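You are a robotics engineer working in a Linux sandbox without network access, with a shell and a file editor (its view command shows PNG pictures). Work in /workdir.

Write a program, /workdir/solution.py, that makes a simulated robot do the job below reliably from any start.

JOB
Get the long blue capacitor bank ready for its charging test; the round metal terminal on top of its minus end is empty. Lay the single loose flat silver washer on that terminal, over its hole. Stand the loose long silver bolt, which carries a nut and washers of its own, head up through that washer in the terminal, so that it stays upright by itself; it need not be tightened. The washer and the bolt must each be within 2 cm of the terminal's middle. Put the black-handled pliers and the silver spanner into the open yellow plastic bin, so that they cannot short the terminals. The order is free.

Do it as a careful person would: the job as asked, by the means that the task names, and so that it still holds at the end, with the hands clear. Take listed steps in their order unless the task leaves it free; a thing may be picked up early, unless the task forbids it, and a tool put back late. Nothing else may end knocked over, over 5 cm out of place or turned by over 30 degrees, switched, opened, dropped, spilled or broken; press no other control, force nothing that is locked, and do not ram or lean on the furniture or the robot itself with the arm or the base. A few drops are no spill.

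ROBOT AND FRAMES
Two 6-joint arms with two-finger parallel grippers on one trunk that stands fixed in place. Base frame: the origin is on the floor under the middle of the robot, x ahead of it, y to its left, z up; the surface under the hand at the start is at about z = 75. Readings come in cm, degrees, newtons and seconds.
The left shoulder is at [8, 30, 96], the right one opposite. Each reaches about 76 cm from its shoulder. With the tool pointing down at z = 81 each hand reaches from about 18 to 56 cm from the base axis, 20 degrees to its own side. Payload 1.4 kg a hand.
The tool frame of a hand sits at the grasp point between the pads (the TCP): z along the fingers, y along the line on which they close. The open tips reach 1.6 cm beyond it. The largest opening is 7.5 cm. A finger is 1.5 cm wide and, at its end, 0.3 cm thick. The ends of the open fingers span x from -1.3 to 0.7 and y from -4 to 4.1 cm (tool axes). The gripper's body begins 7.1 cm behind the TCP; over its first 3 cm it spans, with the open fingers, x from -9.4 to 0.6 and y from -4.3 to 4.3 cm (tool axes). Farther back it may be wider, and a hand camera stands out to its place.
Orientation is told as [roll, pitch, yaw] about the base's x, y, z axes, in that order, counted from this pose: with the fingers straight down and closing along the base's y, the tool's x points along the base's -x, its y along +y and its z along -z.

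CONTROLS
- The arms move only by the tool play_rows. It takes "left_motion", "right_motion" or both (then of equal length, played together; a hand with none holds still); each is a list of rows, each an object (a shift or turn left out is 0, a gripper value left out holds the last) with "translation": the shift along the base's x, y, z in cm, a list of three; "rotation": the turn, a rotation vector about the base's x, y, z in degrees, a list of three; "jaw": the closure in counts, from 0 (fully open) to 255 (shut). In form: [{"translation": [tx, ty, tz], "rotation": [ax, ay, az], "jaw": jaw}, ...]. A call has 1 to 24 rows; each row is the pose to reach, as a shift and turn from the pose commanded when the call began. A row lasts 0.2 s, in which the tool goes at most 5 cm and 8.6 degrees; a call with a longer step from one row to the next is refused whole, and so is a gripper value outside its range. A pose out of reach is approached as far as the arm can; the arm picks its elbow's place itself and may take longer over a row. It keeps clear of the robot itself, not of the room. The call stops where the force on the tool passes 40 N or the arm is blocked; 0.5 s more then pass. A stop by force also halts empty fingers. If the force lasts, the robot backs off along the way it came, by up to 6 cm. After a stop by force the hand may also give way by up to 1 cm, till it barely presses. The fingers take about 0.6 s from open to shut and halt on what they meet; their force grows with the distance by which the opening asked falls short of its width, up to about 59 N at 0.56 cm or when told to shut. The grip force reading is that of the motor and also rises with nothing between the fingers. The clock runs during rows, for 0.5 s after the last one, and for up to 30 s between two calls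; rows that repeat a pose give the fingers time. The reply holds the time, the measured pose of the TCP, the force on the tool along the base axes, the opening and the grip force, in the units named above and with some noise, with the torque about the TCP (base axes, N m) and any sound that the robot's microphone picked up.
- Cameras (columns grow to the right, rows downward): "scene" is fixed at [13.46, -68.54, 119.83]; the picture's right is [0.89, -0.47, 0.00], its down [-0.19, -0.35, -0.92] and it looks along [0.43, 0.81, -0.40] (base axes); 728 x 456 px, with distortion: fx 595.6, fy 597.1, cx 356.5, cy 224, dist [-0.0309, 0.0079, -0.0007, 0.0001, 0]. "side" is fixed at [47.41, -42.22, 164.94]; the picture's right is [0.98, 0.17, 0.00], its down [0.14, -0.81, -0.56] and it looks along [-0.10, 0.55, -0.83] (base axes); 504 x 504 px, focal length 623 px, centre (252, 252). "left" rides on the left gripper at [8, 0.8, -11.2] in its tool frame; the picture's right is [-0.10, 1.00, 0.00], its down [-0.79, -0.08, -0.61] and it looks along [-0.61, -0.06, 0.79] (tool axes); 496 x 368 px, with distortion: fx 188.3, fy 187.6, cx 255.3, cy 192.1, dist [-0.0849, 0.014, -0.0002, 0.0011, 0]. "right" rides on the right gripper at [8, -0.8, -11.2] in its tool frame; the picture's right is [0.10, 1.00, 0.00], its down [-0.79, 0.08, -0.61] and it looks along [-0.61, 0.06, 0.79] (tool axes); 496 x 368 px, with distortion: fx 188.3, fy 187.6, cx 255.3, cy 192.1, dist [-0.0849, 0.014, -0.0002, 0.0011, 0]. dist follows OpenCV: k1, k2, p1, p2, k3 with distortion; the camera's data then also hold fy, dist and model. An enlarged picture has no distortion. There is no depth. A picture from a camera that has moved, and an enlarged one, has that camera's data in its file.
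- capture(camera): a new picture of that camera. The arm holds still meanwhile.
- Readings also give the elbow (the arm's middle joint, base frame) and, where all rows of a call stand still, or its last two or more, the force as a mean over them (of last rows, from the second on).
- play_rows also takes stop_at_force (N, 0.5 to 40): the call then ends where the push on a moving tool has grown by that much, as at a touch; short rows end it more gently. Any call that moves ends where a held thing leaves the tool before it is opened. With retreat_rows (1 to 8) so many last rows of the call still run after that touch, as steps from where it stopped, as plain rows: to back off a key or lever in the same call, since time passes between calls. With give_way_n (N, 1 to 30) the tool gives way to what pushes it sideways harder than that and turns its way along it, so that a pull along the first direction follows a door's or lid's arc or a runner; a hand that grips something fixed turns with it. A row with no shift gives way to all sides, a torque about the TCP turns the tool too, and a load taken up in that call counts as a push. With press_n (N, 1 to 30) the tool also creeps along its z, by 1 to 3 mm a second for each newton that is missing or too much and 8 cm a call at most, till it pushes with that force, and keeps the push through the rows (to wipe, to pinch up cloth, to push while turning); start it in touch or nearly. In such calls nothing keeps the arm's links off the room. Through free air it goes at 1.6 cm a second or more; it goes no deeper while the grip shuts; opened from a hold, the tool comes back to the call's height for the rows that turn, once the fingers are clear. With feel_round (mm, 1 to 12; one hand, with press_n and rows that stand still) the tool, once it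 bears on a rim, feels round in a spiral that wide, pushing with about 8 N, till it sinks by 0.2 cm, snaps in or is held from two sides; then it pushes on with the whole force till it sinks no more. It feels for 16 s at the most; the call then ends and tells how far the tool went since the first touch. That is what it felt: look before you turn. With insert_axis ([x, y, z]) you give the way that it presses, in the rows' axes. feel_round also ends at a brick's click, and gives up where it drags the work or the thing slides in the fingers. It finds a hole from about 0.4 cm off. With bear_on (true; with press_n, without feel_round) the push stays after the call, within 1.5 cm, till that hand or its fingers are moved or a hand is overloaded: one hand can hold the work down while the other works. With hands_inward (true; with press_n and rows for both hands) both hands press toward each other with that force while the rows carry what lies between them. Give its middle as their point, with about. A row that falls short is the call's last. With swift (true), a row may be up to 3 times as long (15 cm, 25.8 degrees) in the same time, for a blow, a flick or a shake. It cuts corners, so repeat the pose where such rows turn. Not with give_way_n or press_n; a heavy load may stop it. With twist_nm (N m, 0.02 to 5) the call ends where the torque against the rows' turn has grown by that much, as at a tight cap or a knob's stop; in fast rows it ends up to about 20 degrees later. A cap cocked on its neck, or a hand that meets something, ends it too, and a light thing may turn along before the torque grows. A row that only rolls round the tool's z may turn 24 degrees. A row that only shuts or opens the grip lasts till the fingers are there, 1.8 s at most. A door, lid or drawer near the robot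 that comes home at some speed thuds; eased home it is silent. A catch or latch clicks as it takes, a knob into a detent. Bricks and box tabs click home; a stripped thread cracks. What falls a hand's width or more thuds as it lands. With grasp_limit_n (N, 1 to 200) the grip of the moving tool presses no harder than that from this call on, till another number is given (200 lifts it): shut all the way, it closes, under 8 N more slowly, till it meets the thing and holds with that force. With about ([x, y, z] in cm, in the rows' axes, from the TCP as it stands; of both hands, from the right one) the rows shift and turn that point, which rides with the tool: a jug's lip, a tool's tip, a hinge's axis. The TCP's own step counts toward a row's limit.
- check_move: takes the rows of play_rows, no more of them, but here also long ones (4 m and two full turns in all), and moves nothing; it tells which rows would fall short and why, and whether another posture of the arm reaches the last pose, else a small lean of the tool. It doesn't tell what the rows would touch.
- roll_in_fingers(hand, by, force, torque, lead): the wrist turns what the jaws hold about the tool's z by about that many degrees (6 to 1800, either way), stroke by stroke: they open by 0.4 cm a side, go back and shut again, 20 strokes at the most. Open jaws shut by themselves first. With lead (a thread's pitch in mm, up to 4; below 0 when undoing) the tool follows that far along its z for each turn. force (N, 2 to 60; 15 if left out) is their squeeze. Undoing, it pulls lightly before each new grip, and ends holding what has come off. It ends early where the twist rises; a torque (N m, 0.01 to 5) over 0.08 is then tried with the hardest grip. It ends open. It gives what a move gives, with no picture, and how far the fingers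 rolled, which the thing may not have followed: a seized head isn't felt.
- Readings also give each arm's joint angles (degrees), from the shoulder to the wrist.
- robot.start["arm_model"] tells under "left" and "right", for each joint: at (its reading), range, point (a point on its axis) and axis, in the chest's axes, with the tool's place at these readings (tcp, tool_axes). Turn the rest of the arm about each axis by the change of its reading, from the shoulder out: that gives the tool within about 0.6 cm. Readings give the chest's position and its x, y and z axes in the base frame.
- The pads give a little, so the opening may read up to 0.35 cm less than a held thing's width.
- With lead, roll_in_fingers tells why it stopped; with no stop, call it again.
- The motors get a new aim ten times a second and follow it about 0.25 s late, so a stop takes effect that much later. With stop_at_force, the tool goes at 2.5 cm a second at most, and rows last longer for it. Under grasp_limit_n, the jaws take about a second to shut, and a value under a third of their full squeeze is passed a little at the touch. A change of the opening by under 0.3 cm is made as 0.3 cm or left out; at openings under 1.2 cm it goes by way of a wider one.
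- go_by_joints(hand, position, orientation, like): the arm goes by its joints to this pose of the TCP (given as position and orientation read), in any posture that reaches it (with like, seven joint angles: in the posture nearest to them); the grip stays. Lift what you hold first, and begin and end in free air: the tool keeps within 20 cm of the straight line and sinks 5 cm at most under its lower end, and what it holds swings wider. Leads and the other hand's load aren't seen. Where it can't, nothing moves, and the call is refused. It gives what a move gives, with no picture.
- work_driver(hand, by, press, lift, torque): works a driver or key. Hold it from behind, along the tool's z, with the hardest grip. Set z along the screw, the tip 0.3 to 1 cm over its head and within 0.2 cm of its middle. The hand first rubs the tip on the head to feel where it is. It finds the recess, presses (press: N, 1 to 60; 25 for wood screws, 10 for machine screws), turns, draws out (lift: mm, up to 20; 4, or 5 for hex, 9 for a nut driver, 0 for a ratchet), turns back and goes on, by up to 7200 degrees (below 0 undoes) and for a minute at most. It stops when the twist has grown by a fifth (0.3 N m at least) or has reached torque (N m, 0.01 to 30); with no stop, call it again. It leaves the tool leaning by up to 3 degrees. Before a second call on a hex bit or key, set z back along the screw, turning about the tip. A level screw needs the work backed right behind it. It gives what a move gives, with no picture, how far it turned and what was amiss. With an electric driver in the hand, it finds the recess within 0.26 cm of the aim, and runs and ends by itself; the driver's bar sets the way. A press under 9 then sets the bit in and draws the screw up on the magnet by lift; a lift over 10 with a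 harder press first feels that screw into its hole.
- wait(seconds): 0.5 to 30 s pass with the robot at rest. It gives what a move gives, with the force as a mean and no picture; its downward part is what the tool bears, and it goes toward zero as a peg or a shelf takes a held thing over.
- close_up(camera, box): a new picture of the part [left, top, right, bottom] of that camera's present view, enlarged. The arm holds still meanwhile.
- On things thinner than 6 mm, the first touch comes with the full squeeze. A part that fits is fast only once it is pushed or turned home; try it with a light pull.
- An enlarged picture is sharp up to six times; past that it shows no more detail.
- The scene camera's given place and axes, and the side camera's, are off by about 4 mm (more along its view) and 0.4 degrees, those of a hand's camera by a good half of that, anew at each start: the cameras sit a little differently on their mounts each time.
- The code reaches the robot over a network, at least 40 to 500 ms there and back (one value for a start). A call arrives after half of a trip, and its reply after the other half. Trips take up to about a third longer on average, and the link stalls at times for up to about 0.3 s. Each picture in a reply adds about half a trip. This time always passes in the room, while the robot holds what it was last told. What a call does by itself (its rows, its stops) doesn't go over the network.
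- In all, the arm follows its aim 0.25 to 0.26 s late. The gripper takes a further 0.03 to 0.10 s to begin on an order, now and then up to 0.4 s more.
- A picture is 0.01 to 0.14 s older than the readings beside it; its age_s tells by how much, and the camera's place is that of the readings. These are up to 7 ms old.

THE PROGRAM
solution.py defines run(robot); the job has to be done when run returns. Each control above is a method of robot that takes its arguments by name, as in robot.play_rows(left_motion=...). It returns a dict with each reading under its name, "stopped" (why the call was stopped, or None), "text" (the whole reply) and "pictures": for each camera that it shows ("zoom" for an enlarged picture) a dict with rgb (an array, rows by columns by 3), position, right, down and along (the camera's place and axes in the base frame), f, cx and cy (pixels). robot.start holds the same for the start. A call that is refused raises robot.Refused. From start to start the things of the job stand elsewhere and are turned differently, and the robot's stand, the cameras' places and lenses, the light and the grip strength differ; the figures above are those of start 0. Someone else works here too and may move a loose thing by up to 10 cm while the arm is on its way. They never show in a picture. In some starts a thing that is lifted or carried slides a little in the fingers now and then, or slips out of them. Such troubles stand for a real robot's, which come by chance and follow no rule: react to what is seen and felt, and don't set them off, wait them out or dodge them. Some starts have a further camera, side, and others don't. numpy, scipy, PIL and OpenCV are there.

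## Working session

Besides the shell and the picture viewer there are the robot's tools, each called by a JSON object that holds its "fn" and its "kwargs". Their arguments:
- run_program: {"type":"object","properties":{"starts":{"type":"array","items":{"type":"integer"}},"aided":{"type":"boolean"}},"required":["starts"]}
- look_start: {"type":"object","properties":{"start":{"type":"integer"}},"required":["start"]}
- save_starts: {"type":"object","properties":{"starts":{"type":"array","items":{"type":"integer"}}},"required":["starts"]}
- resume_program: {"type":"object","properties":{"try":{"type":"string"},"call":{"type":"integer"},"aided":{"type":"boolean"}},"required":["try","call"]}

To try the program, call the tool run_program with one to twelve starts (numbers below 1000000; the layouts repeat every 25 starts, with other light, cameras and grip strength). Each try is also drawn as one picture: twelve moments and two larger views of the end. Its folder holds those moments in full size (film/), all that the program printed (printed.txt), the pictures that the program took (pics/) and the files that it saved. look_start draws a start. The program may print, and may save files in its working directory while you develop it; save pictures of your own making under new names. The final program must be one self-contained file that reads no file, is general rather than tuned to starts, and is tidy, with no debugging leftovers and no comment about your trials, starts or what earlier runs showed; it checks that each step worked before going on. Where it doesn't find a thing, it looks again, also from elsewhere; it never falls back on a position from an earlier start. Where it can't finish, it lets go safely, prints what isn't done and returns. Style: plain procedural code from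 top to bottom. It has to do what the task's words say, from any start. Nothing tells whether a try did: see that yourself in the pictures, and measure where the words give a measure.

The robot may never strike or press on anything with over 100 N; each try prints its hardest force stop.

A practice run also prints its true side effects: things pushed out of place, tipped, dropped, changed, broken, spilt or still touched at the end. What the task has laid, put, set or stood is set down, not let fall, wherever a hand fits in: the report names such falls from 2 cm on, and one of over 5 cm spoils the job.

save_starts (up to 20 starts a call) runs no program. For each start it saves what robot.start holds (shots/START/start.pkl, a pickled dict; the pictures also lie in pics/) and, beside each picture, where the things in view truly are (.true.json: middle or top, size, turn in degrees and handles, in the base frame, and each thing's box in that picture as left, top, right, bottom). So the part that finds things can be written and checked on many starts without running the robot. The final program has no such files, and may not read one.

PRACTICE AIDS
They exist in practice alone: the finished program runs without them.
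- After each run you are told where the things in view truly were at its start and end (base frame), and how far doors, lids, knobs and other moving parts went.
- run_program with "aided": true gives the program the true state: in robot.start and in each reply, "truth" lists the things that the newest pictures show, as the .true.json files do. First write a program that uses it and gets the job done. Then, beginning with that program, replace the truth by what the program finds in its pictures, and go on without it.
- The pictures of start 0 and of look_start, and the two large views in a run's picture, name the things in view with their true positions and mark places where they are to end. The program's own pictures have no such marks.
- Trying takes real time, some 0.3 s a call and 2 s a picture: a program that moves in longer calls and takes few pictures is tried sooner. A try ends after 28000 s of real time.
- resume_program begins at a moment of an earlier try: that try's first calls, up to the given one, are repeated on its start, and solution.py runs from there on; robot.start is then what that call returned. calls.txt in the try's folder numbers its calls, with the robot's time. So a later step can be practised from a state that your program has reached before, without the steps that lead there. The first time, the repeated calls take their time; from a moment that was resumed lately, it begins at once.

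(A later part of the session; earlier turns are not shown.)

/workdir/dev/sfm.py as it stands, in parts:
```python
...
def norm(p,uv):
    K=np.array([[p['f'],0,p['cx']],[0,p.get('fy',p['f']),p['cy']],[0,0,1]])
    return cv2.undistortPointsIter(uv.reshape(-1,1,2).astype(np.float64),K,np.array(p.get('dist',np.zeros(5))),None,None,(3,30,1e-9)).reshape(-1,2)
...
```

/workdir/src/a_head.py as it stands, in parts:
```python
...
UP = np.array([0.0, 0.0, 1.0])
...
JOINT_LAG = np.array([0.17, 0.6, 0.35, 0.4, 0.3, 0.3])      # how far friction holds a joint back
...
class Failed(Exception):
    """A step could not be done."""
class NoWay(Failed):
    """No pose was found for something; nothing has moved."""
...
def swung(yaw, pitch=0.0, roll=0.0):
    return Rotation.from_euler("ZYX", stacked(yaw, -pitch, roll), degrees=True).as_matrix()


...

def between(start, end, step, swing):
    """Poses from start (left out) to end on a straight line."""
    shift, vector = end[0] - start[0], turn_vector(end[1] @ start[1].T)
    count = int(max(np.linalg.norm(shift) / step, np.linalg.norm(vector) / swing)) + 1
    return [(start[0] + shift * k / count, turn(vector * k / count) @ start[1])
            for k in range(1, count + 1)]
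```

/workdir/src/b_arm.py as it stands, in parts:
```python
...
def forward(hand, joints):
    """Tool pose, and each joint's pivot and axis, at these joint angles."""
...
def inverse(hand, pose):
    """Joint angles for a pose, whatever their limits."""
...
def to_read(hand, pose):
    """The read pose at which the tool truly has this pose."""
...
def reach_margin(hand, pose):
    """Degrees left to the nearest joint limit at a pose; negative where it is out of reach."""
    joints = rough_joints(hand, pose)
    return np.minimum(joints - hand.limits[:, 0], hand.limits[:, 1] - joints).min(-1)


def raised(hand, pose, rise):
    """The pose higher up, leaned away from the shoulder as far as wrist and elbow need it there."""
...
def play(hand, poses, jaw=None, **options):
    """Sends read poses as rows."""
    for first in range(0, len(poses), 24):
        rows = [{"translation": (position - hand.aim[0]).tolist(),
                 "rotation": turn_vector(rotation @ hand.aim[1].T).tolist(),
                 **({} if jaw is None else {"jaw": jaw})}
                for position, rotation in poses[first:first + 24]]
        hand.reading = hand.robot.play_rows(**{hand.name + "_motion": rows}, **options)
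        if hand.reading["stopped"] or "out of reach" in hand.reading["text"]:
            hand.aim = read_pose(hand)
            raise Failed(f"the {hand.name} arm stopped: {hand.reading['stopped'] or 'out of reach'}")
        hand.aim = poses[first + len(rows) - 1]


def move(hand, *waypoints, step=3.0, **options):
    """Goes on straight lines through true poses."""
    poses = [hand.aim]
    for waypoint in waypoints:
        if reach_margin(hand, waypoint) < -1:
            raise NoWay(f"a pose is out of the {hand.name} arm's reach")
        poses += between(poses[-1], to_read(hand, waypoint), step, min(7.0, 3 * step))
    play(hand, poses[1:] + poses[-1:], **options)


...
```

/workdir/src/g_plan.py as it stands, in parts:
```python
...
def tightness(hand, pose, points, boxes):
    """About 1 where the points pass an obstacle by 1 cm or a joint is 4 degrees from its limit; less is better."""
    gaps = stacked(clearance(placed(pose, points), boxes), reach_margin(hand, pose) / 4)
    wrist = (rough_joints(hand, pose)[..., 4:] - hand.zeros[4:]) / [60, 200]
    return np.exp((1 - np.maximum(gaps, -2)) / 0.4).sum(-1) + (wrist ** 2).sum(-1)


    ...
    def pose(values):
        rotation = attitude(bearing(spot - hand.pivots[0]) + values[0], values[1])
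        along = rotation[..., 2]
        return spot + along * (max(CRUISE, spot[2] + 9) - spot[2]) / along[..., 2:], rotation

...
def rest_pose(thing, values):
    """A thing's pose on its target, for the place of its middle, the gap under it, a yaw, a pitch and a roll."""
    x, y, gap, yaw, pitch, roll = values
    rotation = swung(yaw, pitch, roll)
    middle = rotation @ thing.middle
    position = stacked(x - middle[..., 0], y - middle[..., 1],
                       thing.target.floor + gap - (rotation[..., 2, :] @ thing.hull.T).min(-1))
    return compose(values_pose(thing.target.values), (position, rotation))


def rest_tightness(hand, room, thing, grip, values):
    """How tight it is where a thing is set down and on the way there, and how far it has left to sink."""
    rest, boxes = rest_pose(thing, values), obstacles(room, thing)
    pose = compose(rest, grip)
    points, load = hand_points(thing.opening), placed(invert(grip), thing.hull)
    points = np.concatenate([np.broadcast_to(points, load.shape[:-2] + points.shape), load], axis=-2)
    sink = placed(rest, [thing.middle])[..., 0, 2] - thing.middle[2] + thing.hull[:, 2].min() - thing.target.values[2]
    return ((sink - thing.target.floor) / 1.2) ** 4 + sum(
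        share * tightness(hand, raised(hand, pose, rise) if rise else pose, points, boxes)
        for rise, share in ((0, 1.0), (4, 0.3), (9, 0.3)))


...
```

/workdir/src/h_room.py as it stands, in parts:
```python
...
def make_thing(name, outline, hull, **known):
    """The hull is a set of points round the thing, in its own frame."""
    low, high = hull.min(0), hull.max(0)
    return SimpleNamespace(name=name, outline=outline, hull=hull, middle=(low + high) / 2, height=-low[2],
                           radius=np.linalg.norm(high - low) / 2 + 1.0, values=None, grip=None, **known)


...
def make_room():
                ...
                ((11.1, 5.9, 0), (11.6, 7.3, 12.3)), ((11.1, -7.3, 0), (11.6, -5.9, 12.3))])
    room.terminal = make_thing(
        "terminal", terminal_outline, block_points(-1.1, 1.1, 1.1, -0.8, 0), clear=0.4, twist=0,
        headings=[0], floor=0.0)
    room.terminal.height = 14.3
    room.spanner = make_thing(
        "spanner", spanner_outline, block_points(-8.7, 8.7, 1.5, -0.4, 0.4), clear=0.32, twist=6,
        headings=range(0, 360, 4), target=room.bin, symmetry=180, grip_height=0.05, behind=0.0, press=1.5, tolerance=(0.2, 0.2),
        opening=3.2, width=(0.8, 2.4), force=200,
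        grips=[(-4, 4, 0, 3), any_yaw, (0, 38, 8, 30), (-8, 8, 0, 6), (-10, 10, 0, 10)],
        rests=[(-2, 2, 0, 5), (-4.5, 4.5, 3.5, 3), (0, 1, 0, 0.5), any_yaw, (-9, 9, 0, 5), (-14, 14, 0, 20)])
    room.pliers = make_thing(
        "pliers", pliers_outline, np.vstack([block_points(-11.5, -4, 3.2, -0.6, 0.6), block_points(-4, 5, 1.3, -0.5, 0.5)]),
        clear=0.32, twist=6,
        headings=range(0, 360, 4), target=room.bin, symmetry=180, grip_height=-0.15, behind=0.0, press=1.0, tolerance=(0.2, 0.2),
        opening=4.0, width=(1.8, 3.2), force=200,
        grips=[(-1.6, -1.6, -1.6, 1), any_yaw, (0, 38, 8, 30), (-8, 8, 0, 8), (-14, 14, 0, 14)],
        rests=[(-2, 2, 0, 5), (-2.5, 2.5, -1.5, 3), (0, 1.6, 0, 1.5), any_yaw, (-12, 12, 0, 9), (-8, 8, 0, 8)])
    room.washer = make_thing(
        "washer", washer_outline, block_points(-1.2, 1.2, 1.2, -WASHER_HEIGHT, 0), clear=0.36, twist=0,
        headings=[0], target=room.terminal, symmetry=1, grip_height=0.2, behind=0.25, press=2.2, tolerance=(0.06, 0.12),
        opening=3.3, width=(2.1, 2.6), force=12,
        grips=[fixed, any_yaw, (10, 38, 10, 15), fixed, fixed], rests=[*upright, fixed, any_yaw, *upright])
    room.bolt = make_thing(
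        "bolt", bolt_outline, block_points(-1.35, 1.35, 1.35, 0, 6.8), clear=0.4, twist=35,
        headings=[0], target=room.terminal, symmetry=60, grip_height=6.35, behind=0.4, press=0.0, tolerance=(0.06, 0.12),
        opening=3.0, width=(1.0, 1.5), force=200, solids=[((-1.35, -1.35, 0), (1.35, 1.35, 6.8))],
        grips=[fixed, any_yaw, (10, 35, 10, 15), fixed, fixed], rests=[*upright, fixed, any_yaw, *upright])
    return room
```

View /workdir/pics/m.png

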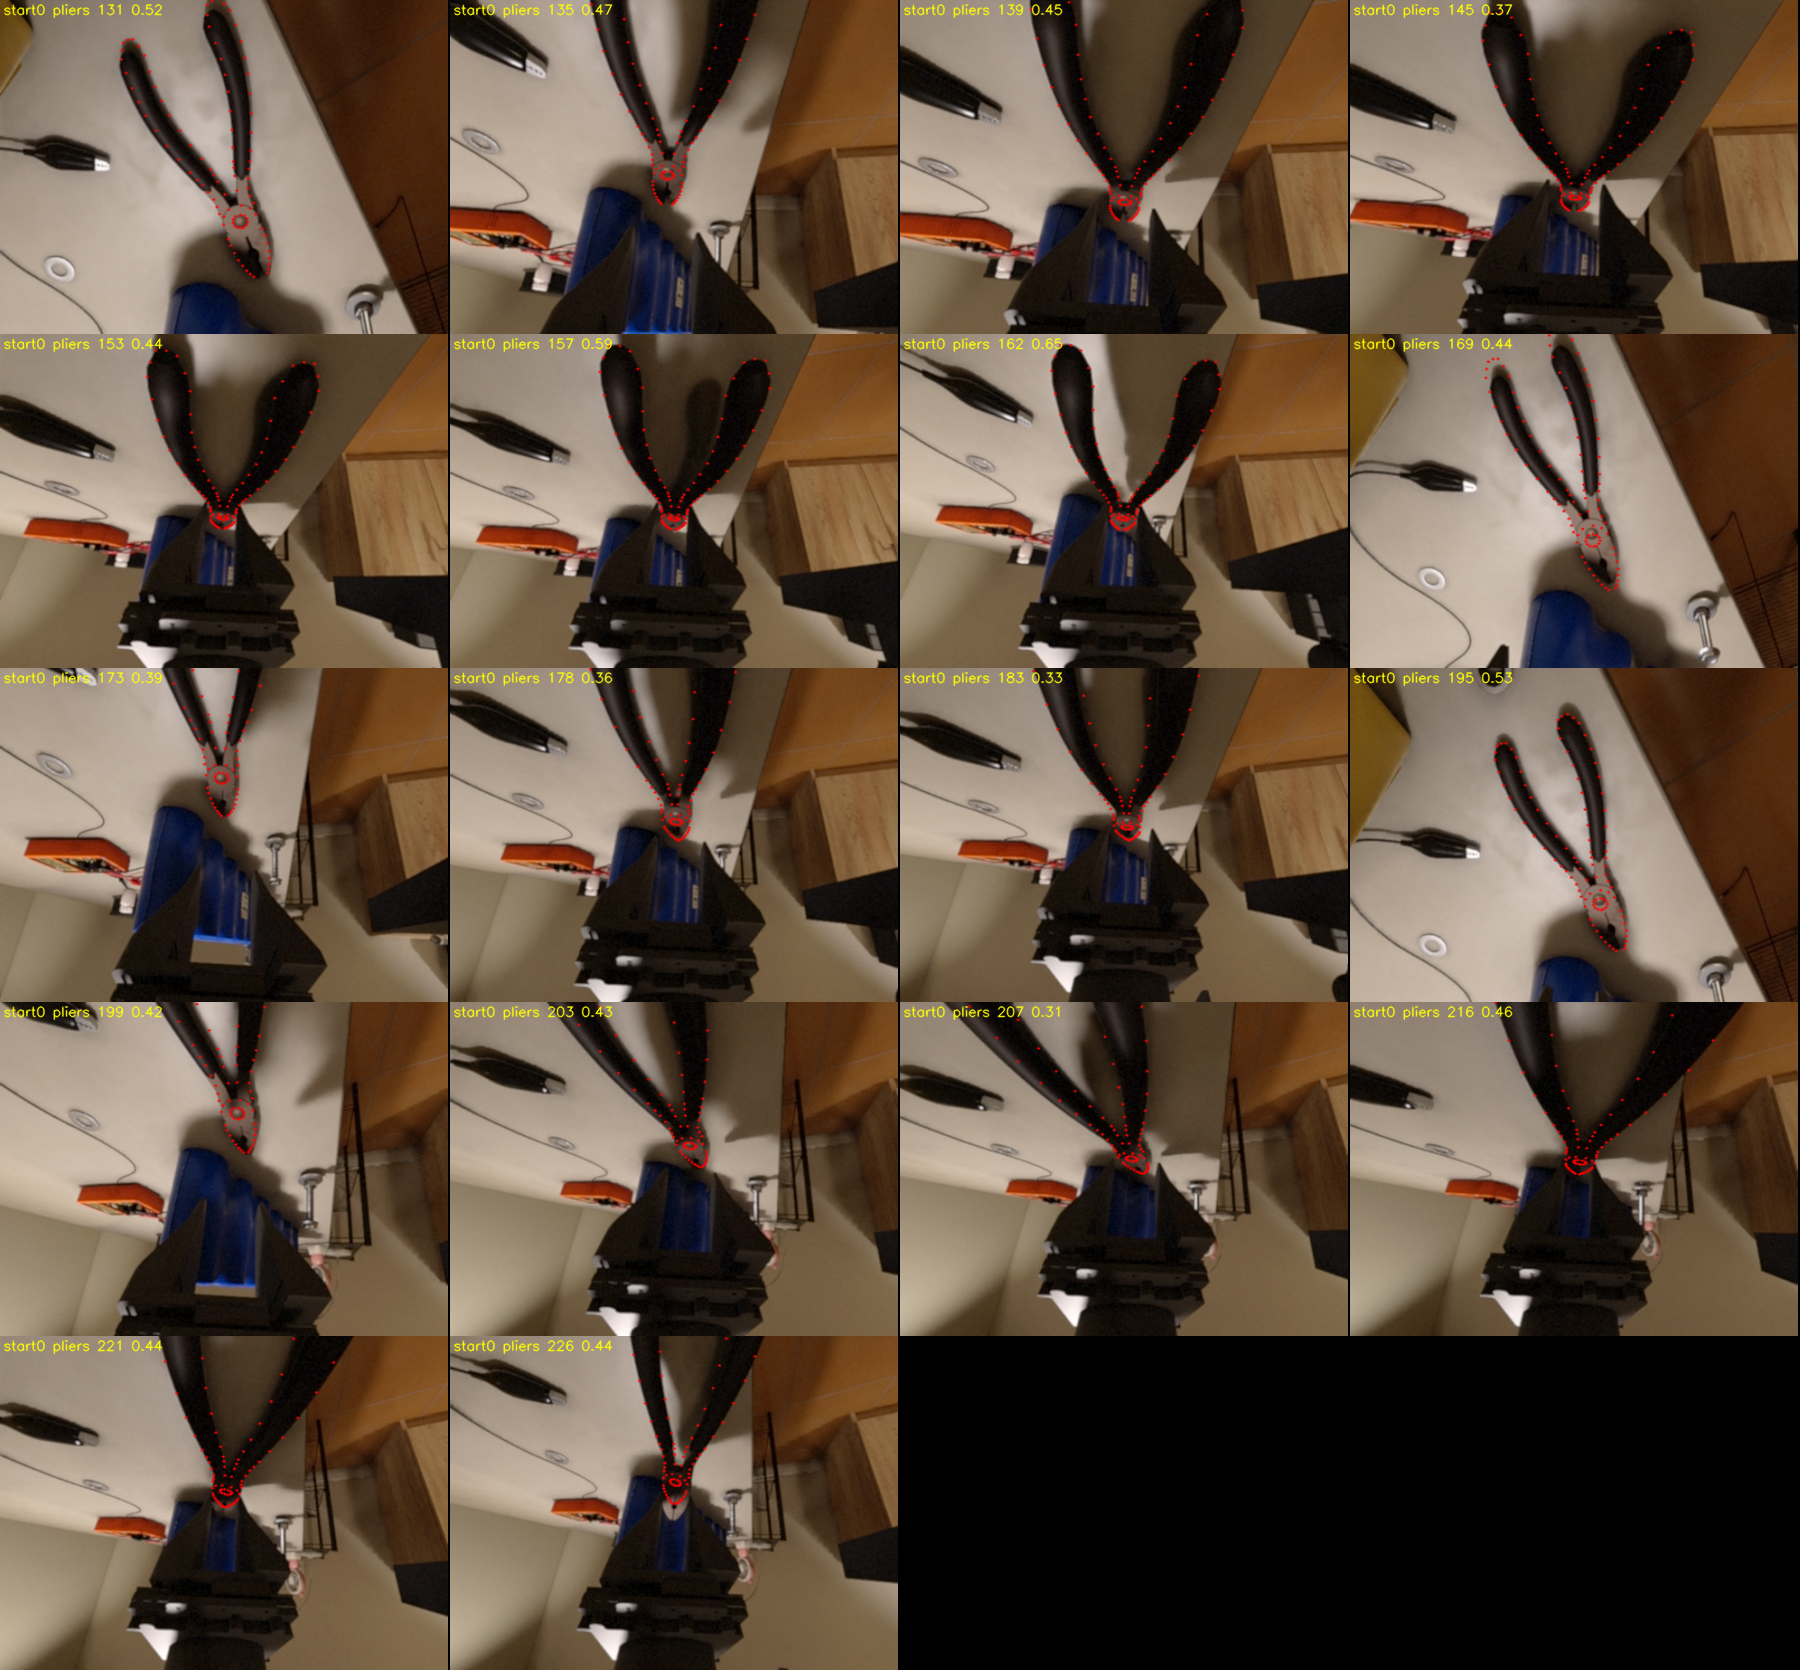

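```bash
cd /workdir && cp -r src src_old2 && python3 - <<'E'
import re
def sub(f,a,b,n=1):
    s=open(f).read();assert s.count(a)>=1,(f,a);open(f,'w').write(s.replace(a,b) if n==0 else s.replace(a,b,n))
f='src/b_arm.py'
sub(f,'''        hand.reading = hand.robot.play_rows(**{hand.name + "_motion": rows}, **options)
''','''        try:
            hand.reading = hand.robot.play_rows(**{hand.name + "_motion": rows}, **options)
        except hand.robot.Refused as reason:
            raise Failed(f"a move of the {hand.name} arm was refused: {reason}")
''')
sub(f,'''def move(hand, *waypoints, step=3.0, **options):
    """Goes on straight lines through true poses."""
    poses = [hand.aim]
    for waypoint in waypoints:
        if reach_margin(hand, waypoint) < -1:
            raise NoWay(f"a pose is out of the {hand.name} arm's reach")
        poses += between(poses[-1], to_read(hand, waypoint), step, min(7.0, 3 * step))
    play(hand, poses[1:] + poses[-1:], **options)
''','''def move(hand, *waypoints, step=3.0):
    """Goes on straight lines through true poses. In slow moves each joint is led by as much as it lags."""
    poses = [hand.aim]
    for waypoint in waypoints:
        if reach_margin(hand, waypoint) < -1:
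            raise NoWay(f"a pose is out of the {hand.name} arm's reach")
        poses += between(poses[-1], to_read(hand, waypoint), step, min(7.0, 4 * step))
    rows = poses[1:]
    if step <= 1:
        joints = np.array([inverse(hand, pose) for pose in poses])
        leads = JOINT_LAG * np.clip(np.diff(joints, axis=0) / (0.07 * step), -1, 1)
        rows = [forward(hand, angles)[:2] for angles in joints[1:] + leads]
        rows += rows[-1:]
    play(hand, rows + poses[-1:])
''')
f='src/g_plan.py'
sub(f,'''    x, y, gap, yaw, pitch, roll = values
    rotation = swung(yaw, pitch, roll)
''','''    x, y, gap, yaw, pitch, roll = values
    lengthwise = np.round(yaw / 180) * 180
    rotation = swung(lengthwise + (yaw - lengthwise) * thing.slant / 90, pitch, roll)
''')
sub(f,'''    return ((sink - thing.target.floor) / 1.2) ** 4 + sum(
        share * tightness(hand, raised(hand, pose, rise) if rise else pose, points, boxes)
        for rise, share in ((0, 1.0), (4, 0.3), (9, 0.3)))
''','''    later = turned(pose, rest[0], -thing.stroke) if thing.stroke else raised(hand, pose, 9)
    return (((sink - thing.target.floor) / 1.3) ** 4 + tightness(hand, pose, points, boxes)
            + 0.3 * sum(tightness(hand, other, points, boxes) for other in (raised(hand, pose, 4), later)))
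''')
sub('src/a_head.py','''def between(''','''def lifted(pose, rise):
    return pose[0] + rise * UP, pose[1]


def turned(pose, centre, angle):
    """The pose turned about the plumb line through a centre."""
    rotation = swung(angle)
    return centre + (pose[0] - centre) @ rotation.T, rotation @ pose[1]


def between(''')
f='src/h_room.py'
sub(f,'''    return SimpleNamespace(name=name, outline=outline, hull=hull, middle=(low + high) / 2, height=-low[2],
                           radius=np.linalg.norm(high - low) / 2 + 1.0, values=None, grip=None, **known)''',
'''    usual = dict(middle=(low + high) / 2, height=-low[2], radius=np.linalg.norm(high - low) / 2 + 1.0,
                 values=None, grip=None, slant=90, stroke=0)
    return SimpleNamespace(name=name, outline=outline, hull=hull, **(usual | known))''')
sub(f,"opening=3.2, width","slant=25, opening=3.2, width")
sub(f,"opening=4.0, width","slant=25, opening=4.0, width")
sub(f,"opening=3.0, width","stroke=60, opening=3.0, width")
E
python3 dev/plantest.py pliers "[0,17,6,8,3,9,23]"; python3 dev/plantest.py bolt,washer "[0,1,2,3,5,6]"
```

```text
pliers 0 [-1.6 -2.7 18.2 -2.9 14.  -0.7 -0.8  0.2  5.4 -7.4  7.3] 6.3 | pick clear 0.8 reach 31 | rest clear 0.7 load 1.1 reach 6 sink 1.4 7.2s
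pliers 17 [ -1.6 -18.1  17.3  -4.6  13.9  -0.3  -1.3   0.7  10.9  -5.5   5.2] 5.2 | pick clear 1.0 reach 51 | rest clear 0.8 load 1.4 reach 6 sink 1.5 7.0s
pliers 6 [-1.6 25.6  9.1 -7.4 14.   0.2 -1.2  0.   8.2 -2.7  0.5] 1.1 | pick clear 1.3 reach 58 | rest clear 1.4 load 2.0 reach 20 sink 0.3 7.0s
pliers 8 [-1.6  4.5  8.9  1.6 -2.5  0.8 -0.2  0.2 13.6  3.2  2.1] 1.5 | pick clear 3.4 reach 39 | rest clear 1.0 load 2.0 reach 8 sink 0.8 7.2s
pliers 3 [  -1.6  -55.7   38.     0.8   -5.3    1.    -0.6    0.  -176.3    0.1    1. ] 0.6 | pick clear 1.7 reach 51 | rest clear 1.8 load 1.8 reach 58 sink 0.1 7.0s
pliers 9 [ -1.6 -67.9  18.3   0.8  -1.2   0.6  -0.5   0.  181.4   0.1   1.4] 0.2 | pick clear 2.1 reach 60 | rest clear 2.0 load 2.3 reach 59 sink 0.1 8.1s
pliers 23 [  -1.6  -50.1   38.     0.3   -5.1    1.    -0.5    0.  -179.1    0.7    0.5] 0.5 | pick clear 1.7 reach 65 | rest clear 1.8 load 1.9 reach 67 sink 0.1 7.4s
bolt 0 [  0.  -33.6  13.4   0.    0.    0.    0.    0.   51.1   0.    0. ] 1.9 | pick clear 2.1 reach 47 | rest clear 8.6 load 0.9 reach 19 sink 17.4 0.8s
bolt 1 [  0.   10.3  14.3   0.    0.    0.    0.    0.  -16.1   0.    0. ] 1.8 | pick clear 1.9 reach 37 | rest clear 8.6 load 0.9 reach 24 sink 17.4 0.7s
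bolt 2 [  0.  -31.   17.3   0.    0.    0.    0.    0.   40.1   0.    0. ] 1.8 | pick clear 2.0 reach 49 | rest clear 8.6 load 0.9 reach 20 sink 17.4 0.7s
bolt 3 [ 0.  12.8 18.2  0.   0.   0.   0.   0.  -5.1  0.   0. ] 1.8 | pick clear 2.2 reach 53 | rest clear 8.6 load 0.9 reach 20 sink 17.4 0.7s
bolt 5 [  0.  -96.9  10.    0.    0.    0.    0.    0.  110.9   0.    0. ] 1.9 | pick clear 3.4 reach 38 | rest clear 8.6 load 0.9 reach 19 sink 17.4 0.7s
bolt 6 [  0.  -90.3  12.6   0.    0.    0.    0.    0.   94.9   0.    0. ] 1.8 | pick clear 3.5 reach 45 | rest clear 8.6 load 0.9 reach 18 sink 17.4 0.8s
washer 0 [ 0.  -5.9 11.9  0.   0.   0.   0.   0.  -9.9  0.   0. ] 1.3 | pick clear 2.8 reach 27 | rest clear 2.7 load 0.9 reach 30 sink 13.9 0.8s
washer 1 [  0.   -6.   10.6   0.    0.    0.    0.    0.  -20.6   0.    0. ] 1.3 | pick clear 3.0 reach 37 | rest clear 2.7 load 0.9 reach 31 sink 13.9 0.8s
washer 2 [  0.  -10.4  18.3   0.    0.    0.    0.    0.  -20.    0.    0. ] 1.4 | pick clear 2.1 reach 10 | rest clear 2.7 load 0.9 reach 36 sink 13.9 0.8s
washer 3 [ 0.  -9.5 17.8  0.   0.   0.   0.   0.  -3.1  0.   0. ] 1.4 | pick clear 2.2 reach 11 | rest clear 2.7 load 0.9 reach 33 sink 13.9 0.8s
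washer 5 [  0.   -6.   10.    0.    0.    0.    0.    0.  -12.8   0.    0. ] 1.3 | pick clear 3.0 reach 44 | rest clear 2.7 load 0.9 reach 32 sink 13.9 0.8s
washer 6 [  0.   -7.2  11.8   0.    0.    0.    0.    0.  -25.5   0.    0. ] 1.3 | pick clear 2.8 reach 23 | rest clear 2.7 load 0.9 reach 30 sink 13.9 0.8s
```

```bash
cd /workdir && grep -n -A12 "def bolt_outline" src_old1/*.py; cat runs/012_start1/printed.txt | head -40 | cut -c1-200; cat runs/013_start1/printed.txt | head -40 | cut -c1-200
```

```text
src_old1/e_things.py:48:def bolt_outline(values, view):
src_old1/e_things.py-49-    """The origin is its tip; it heads toward a flat of its head."""
src_old1/e_things.py-50-    tip, rotation = pose = values_pose(values)
src_old1/e_things.py-51-    axis = rotation[:, 2]
src_old1/e_things.py-52-    hexagon = placed(pose, [0.7 * heading(30 + 60 * k) + 6.71 * UP for k in range(7)])
src_old1/e_things.py-53-    return np.concatenate([
src_old1/e_things.py-54-        strokes(arc(view, tip + 0.92 * axis, axis, 1.35, -136, 136), arc(view, tip + 0.66 * axis, axis, 1.35, -48, 48),
src_old1/e_things.py-55-                *flanks(view, tip + 2.4 * axis, tip + 4.8 * axis, 0.38, 12),
src_old1/e_things.py-56-                arc(view, tip + 6.16 * axis, axis, 0.875, -96, 96), polyline(hexagon, 4)),
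src_old1/e_things.py-57-        strokes(arc(view, tip + 6.8 * axis, axis, 0.525))[::2]])
src_old1/e_things.py-58-
src_old1/e_things.py-59-
src_old1/e_things.py-60-def ring(x, z, radius, start=-180, end=180):
[764] [ 0.02 -0.34 -0.18  2.43 -1.96 -2.44] [0.   0.49 1.01 2.63 1.81 0.  ] [ 0.45 -0.05 -0.65]
pitch 11
term [-0.18  0.28  0.13] [0.03 0.  ] 0.5734663524154396
washer [-0.07 -0.01 -0.33] 0.4299689768634044
2 left [ 0.17 -0.02  0.15] washer [-0.07 -0.04 -0.1 ] 0.67 tip-w [-0.41  0.09  1.63]
0.2 left [0.01 0.13 0.01] washer [-0.11 -0.03 -0.03] 0.65 tip-w [-0.23 -0.08  0.1 ]
down 0.63 tip-w [ 0.01 -0.25 -0.17] [0.2, -0.5, 6.0]
width 2.28 2.28 7.5
washer [-0.18 -0.3  -0.14] [ 0.02 -0.01] 0.62 tip-w [ 0.14 -0.02 -0.19]
[ 0.58 -0.    1.38]
held [ 0.51 -0.04  1.41] [ 0.03 -0.01] 0.6686124742715925 2.28
3 [0.08 0.01 0.13] term [-0.27  0.01  0.36] 0.49 held [0.56 0.01 1.42] [ 0.03 -0.01] 0.63
1.8 [ 0.09 -0.03  0.04] term [-0.37  0.06  0.46] 0.3 held [0.54 0.01 1.44] [ 0.03 -0.01] 0.58
0.3 [-0.01  0.    0.08]
0.05 [ 0.02 -0.03  0.01]
laid [-0.16  0.    0.03] [0.02 0.01] 0.5641103733851419
laid [-0.12 -0.03  0.01] [0.01 0.02] 0.5394661194126777
checkpoint laid call 100
pitch 11
bolt [-0.3   0.03  0.1 ] [ 0.01  0.01 22.76] 0.5411112981098597
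yaw -67.235290261436
9 [ 0.11 -0.05  0.09] bolt [-0.25  0.02  0.13] [ 0.01  0.01 25.98] 0.53 tip-head [-0.26  0.4   2.68]
7.4 [ 0.02 -0.05 -0.03] bolt [-0.26 -0.03  0.11] [ 0.01  0.01 25.24] 0.55 tip-head [-0.16  0.48  1.23]
6.35 [ 0.01 -0.    0.04] bolt [-0.25 -0.08  0.11] [ 0.01  0.01 26.56] 0.58 tip-head [-0.17  0.43  0.11]
checkpoint at_bolt call 119
width 1.97 1.26 1.16 58.6
bolt [-0.24 -0.1   0.05] [ 0.01  0.   26.26] 0.59 tip-head [-0.16  0.5   0.17]
   call 125 play_rows stopped: stopped in row 4 (left hand): the held thing left the tool; the commanded pose is now the measured one
held [ 1.83 -0.18  7.94] [-0.22  0.11 -0.97] [0.12 0.01] 0.11 0.0
held [ 1.61 -0.81  7.79] [-0.23  0.14 -0.96] [0.06 0.14] 0.05 0.0
checkpoint hover call 131
width 1.97 1.26 1.22 21.6
bolt [ 0.02 -0.02 -0.05] [ 0.01  0.   26.59] 0.58 tip-head [-0.14  0.54  0.16]
   call 126 play_rows stopped: stopped in row 4 (left hand): the held thing left the tool; the commanded pose is now the measured one
t: 150.4
left_position: [28.61, 19.85, 86.07]
left_orientation: [2.6, -11.5, -65.0]
left_ft_force: [-0.1, 0.3, 0.1]
left_wrist_torque: [-0.01, 0.02, 0.0]
left_width: 0.0
left_gripper_force: 45.8
left_joint angles: [27.0, -1.2, 0.0, 133.1, 37.5, 85.0, -37.3]
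left_elbow: [7.3, 29.29, 122.38]
right_position: [39.77, -30.19, 88.49]
right_orientation: [-0.2, -0.2, 0.1]
right_ft_force: [-0.3, -0.1, 0.0]
right_wrist_torque: [0.03, -0.03, -0.01]
right_width: 7.51
right_gripper_force: 0.1
right_joint angles: [-0.2, 26.7, 0.0, 93.2, 59.9, 90.2, -0.3]
right_elbow: [19.89, -30.01, 119.61]
left joints allow a turn about the tool's z of: [80.0, -170.0]
chest position: [0.02, -0.01, 96.01]
chest axes: [[1.0, 0.0, 0.0], [0.0, 1.0, 0.0], [0.0, 0.0, 1.0]]
stopped in row 4 (left hand): the held thing left the tool; the commanded pose is now the measured one
held [1.92 0.03 8.05] [-0.21  0.09 -0.97] [0.1  0.01] 0.05 0.0
```

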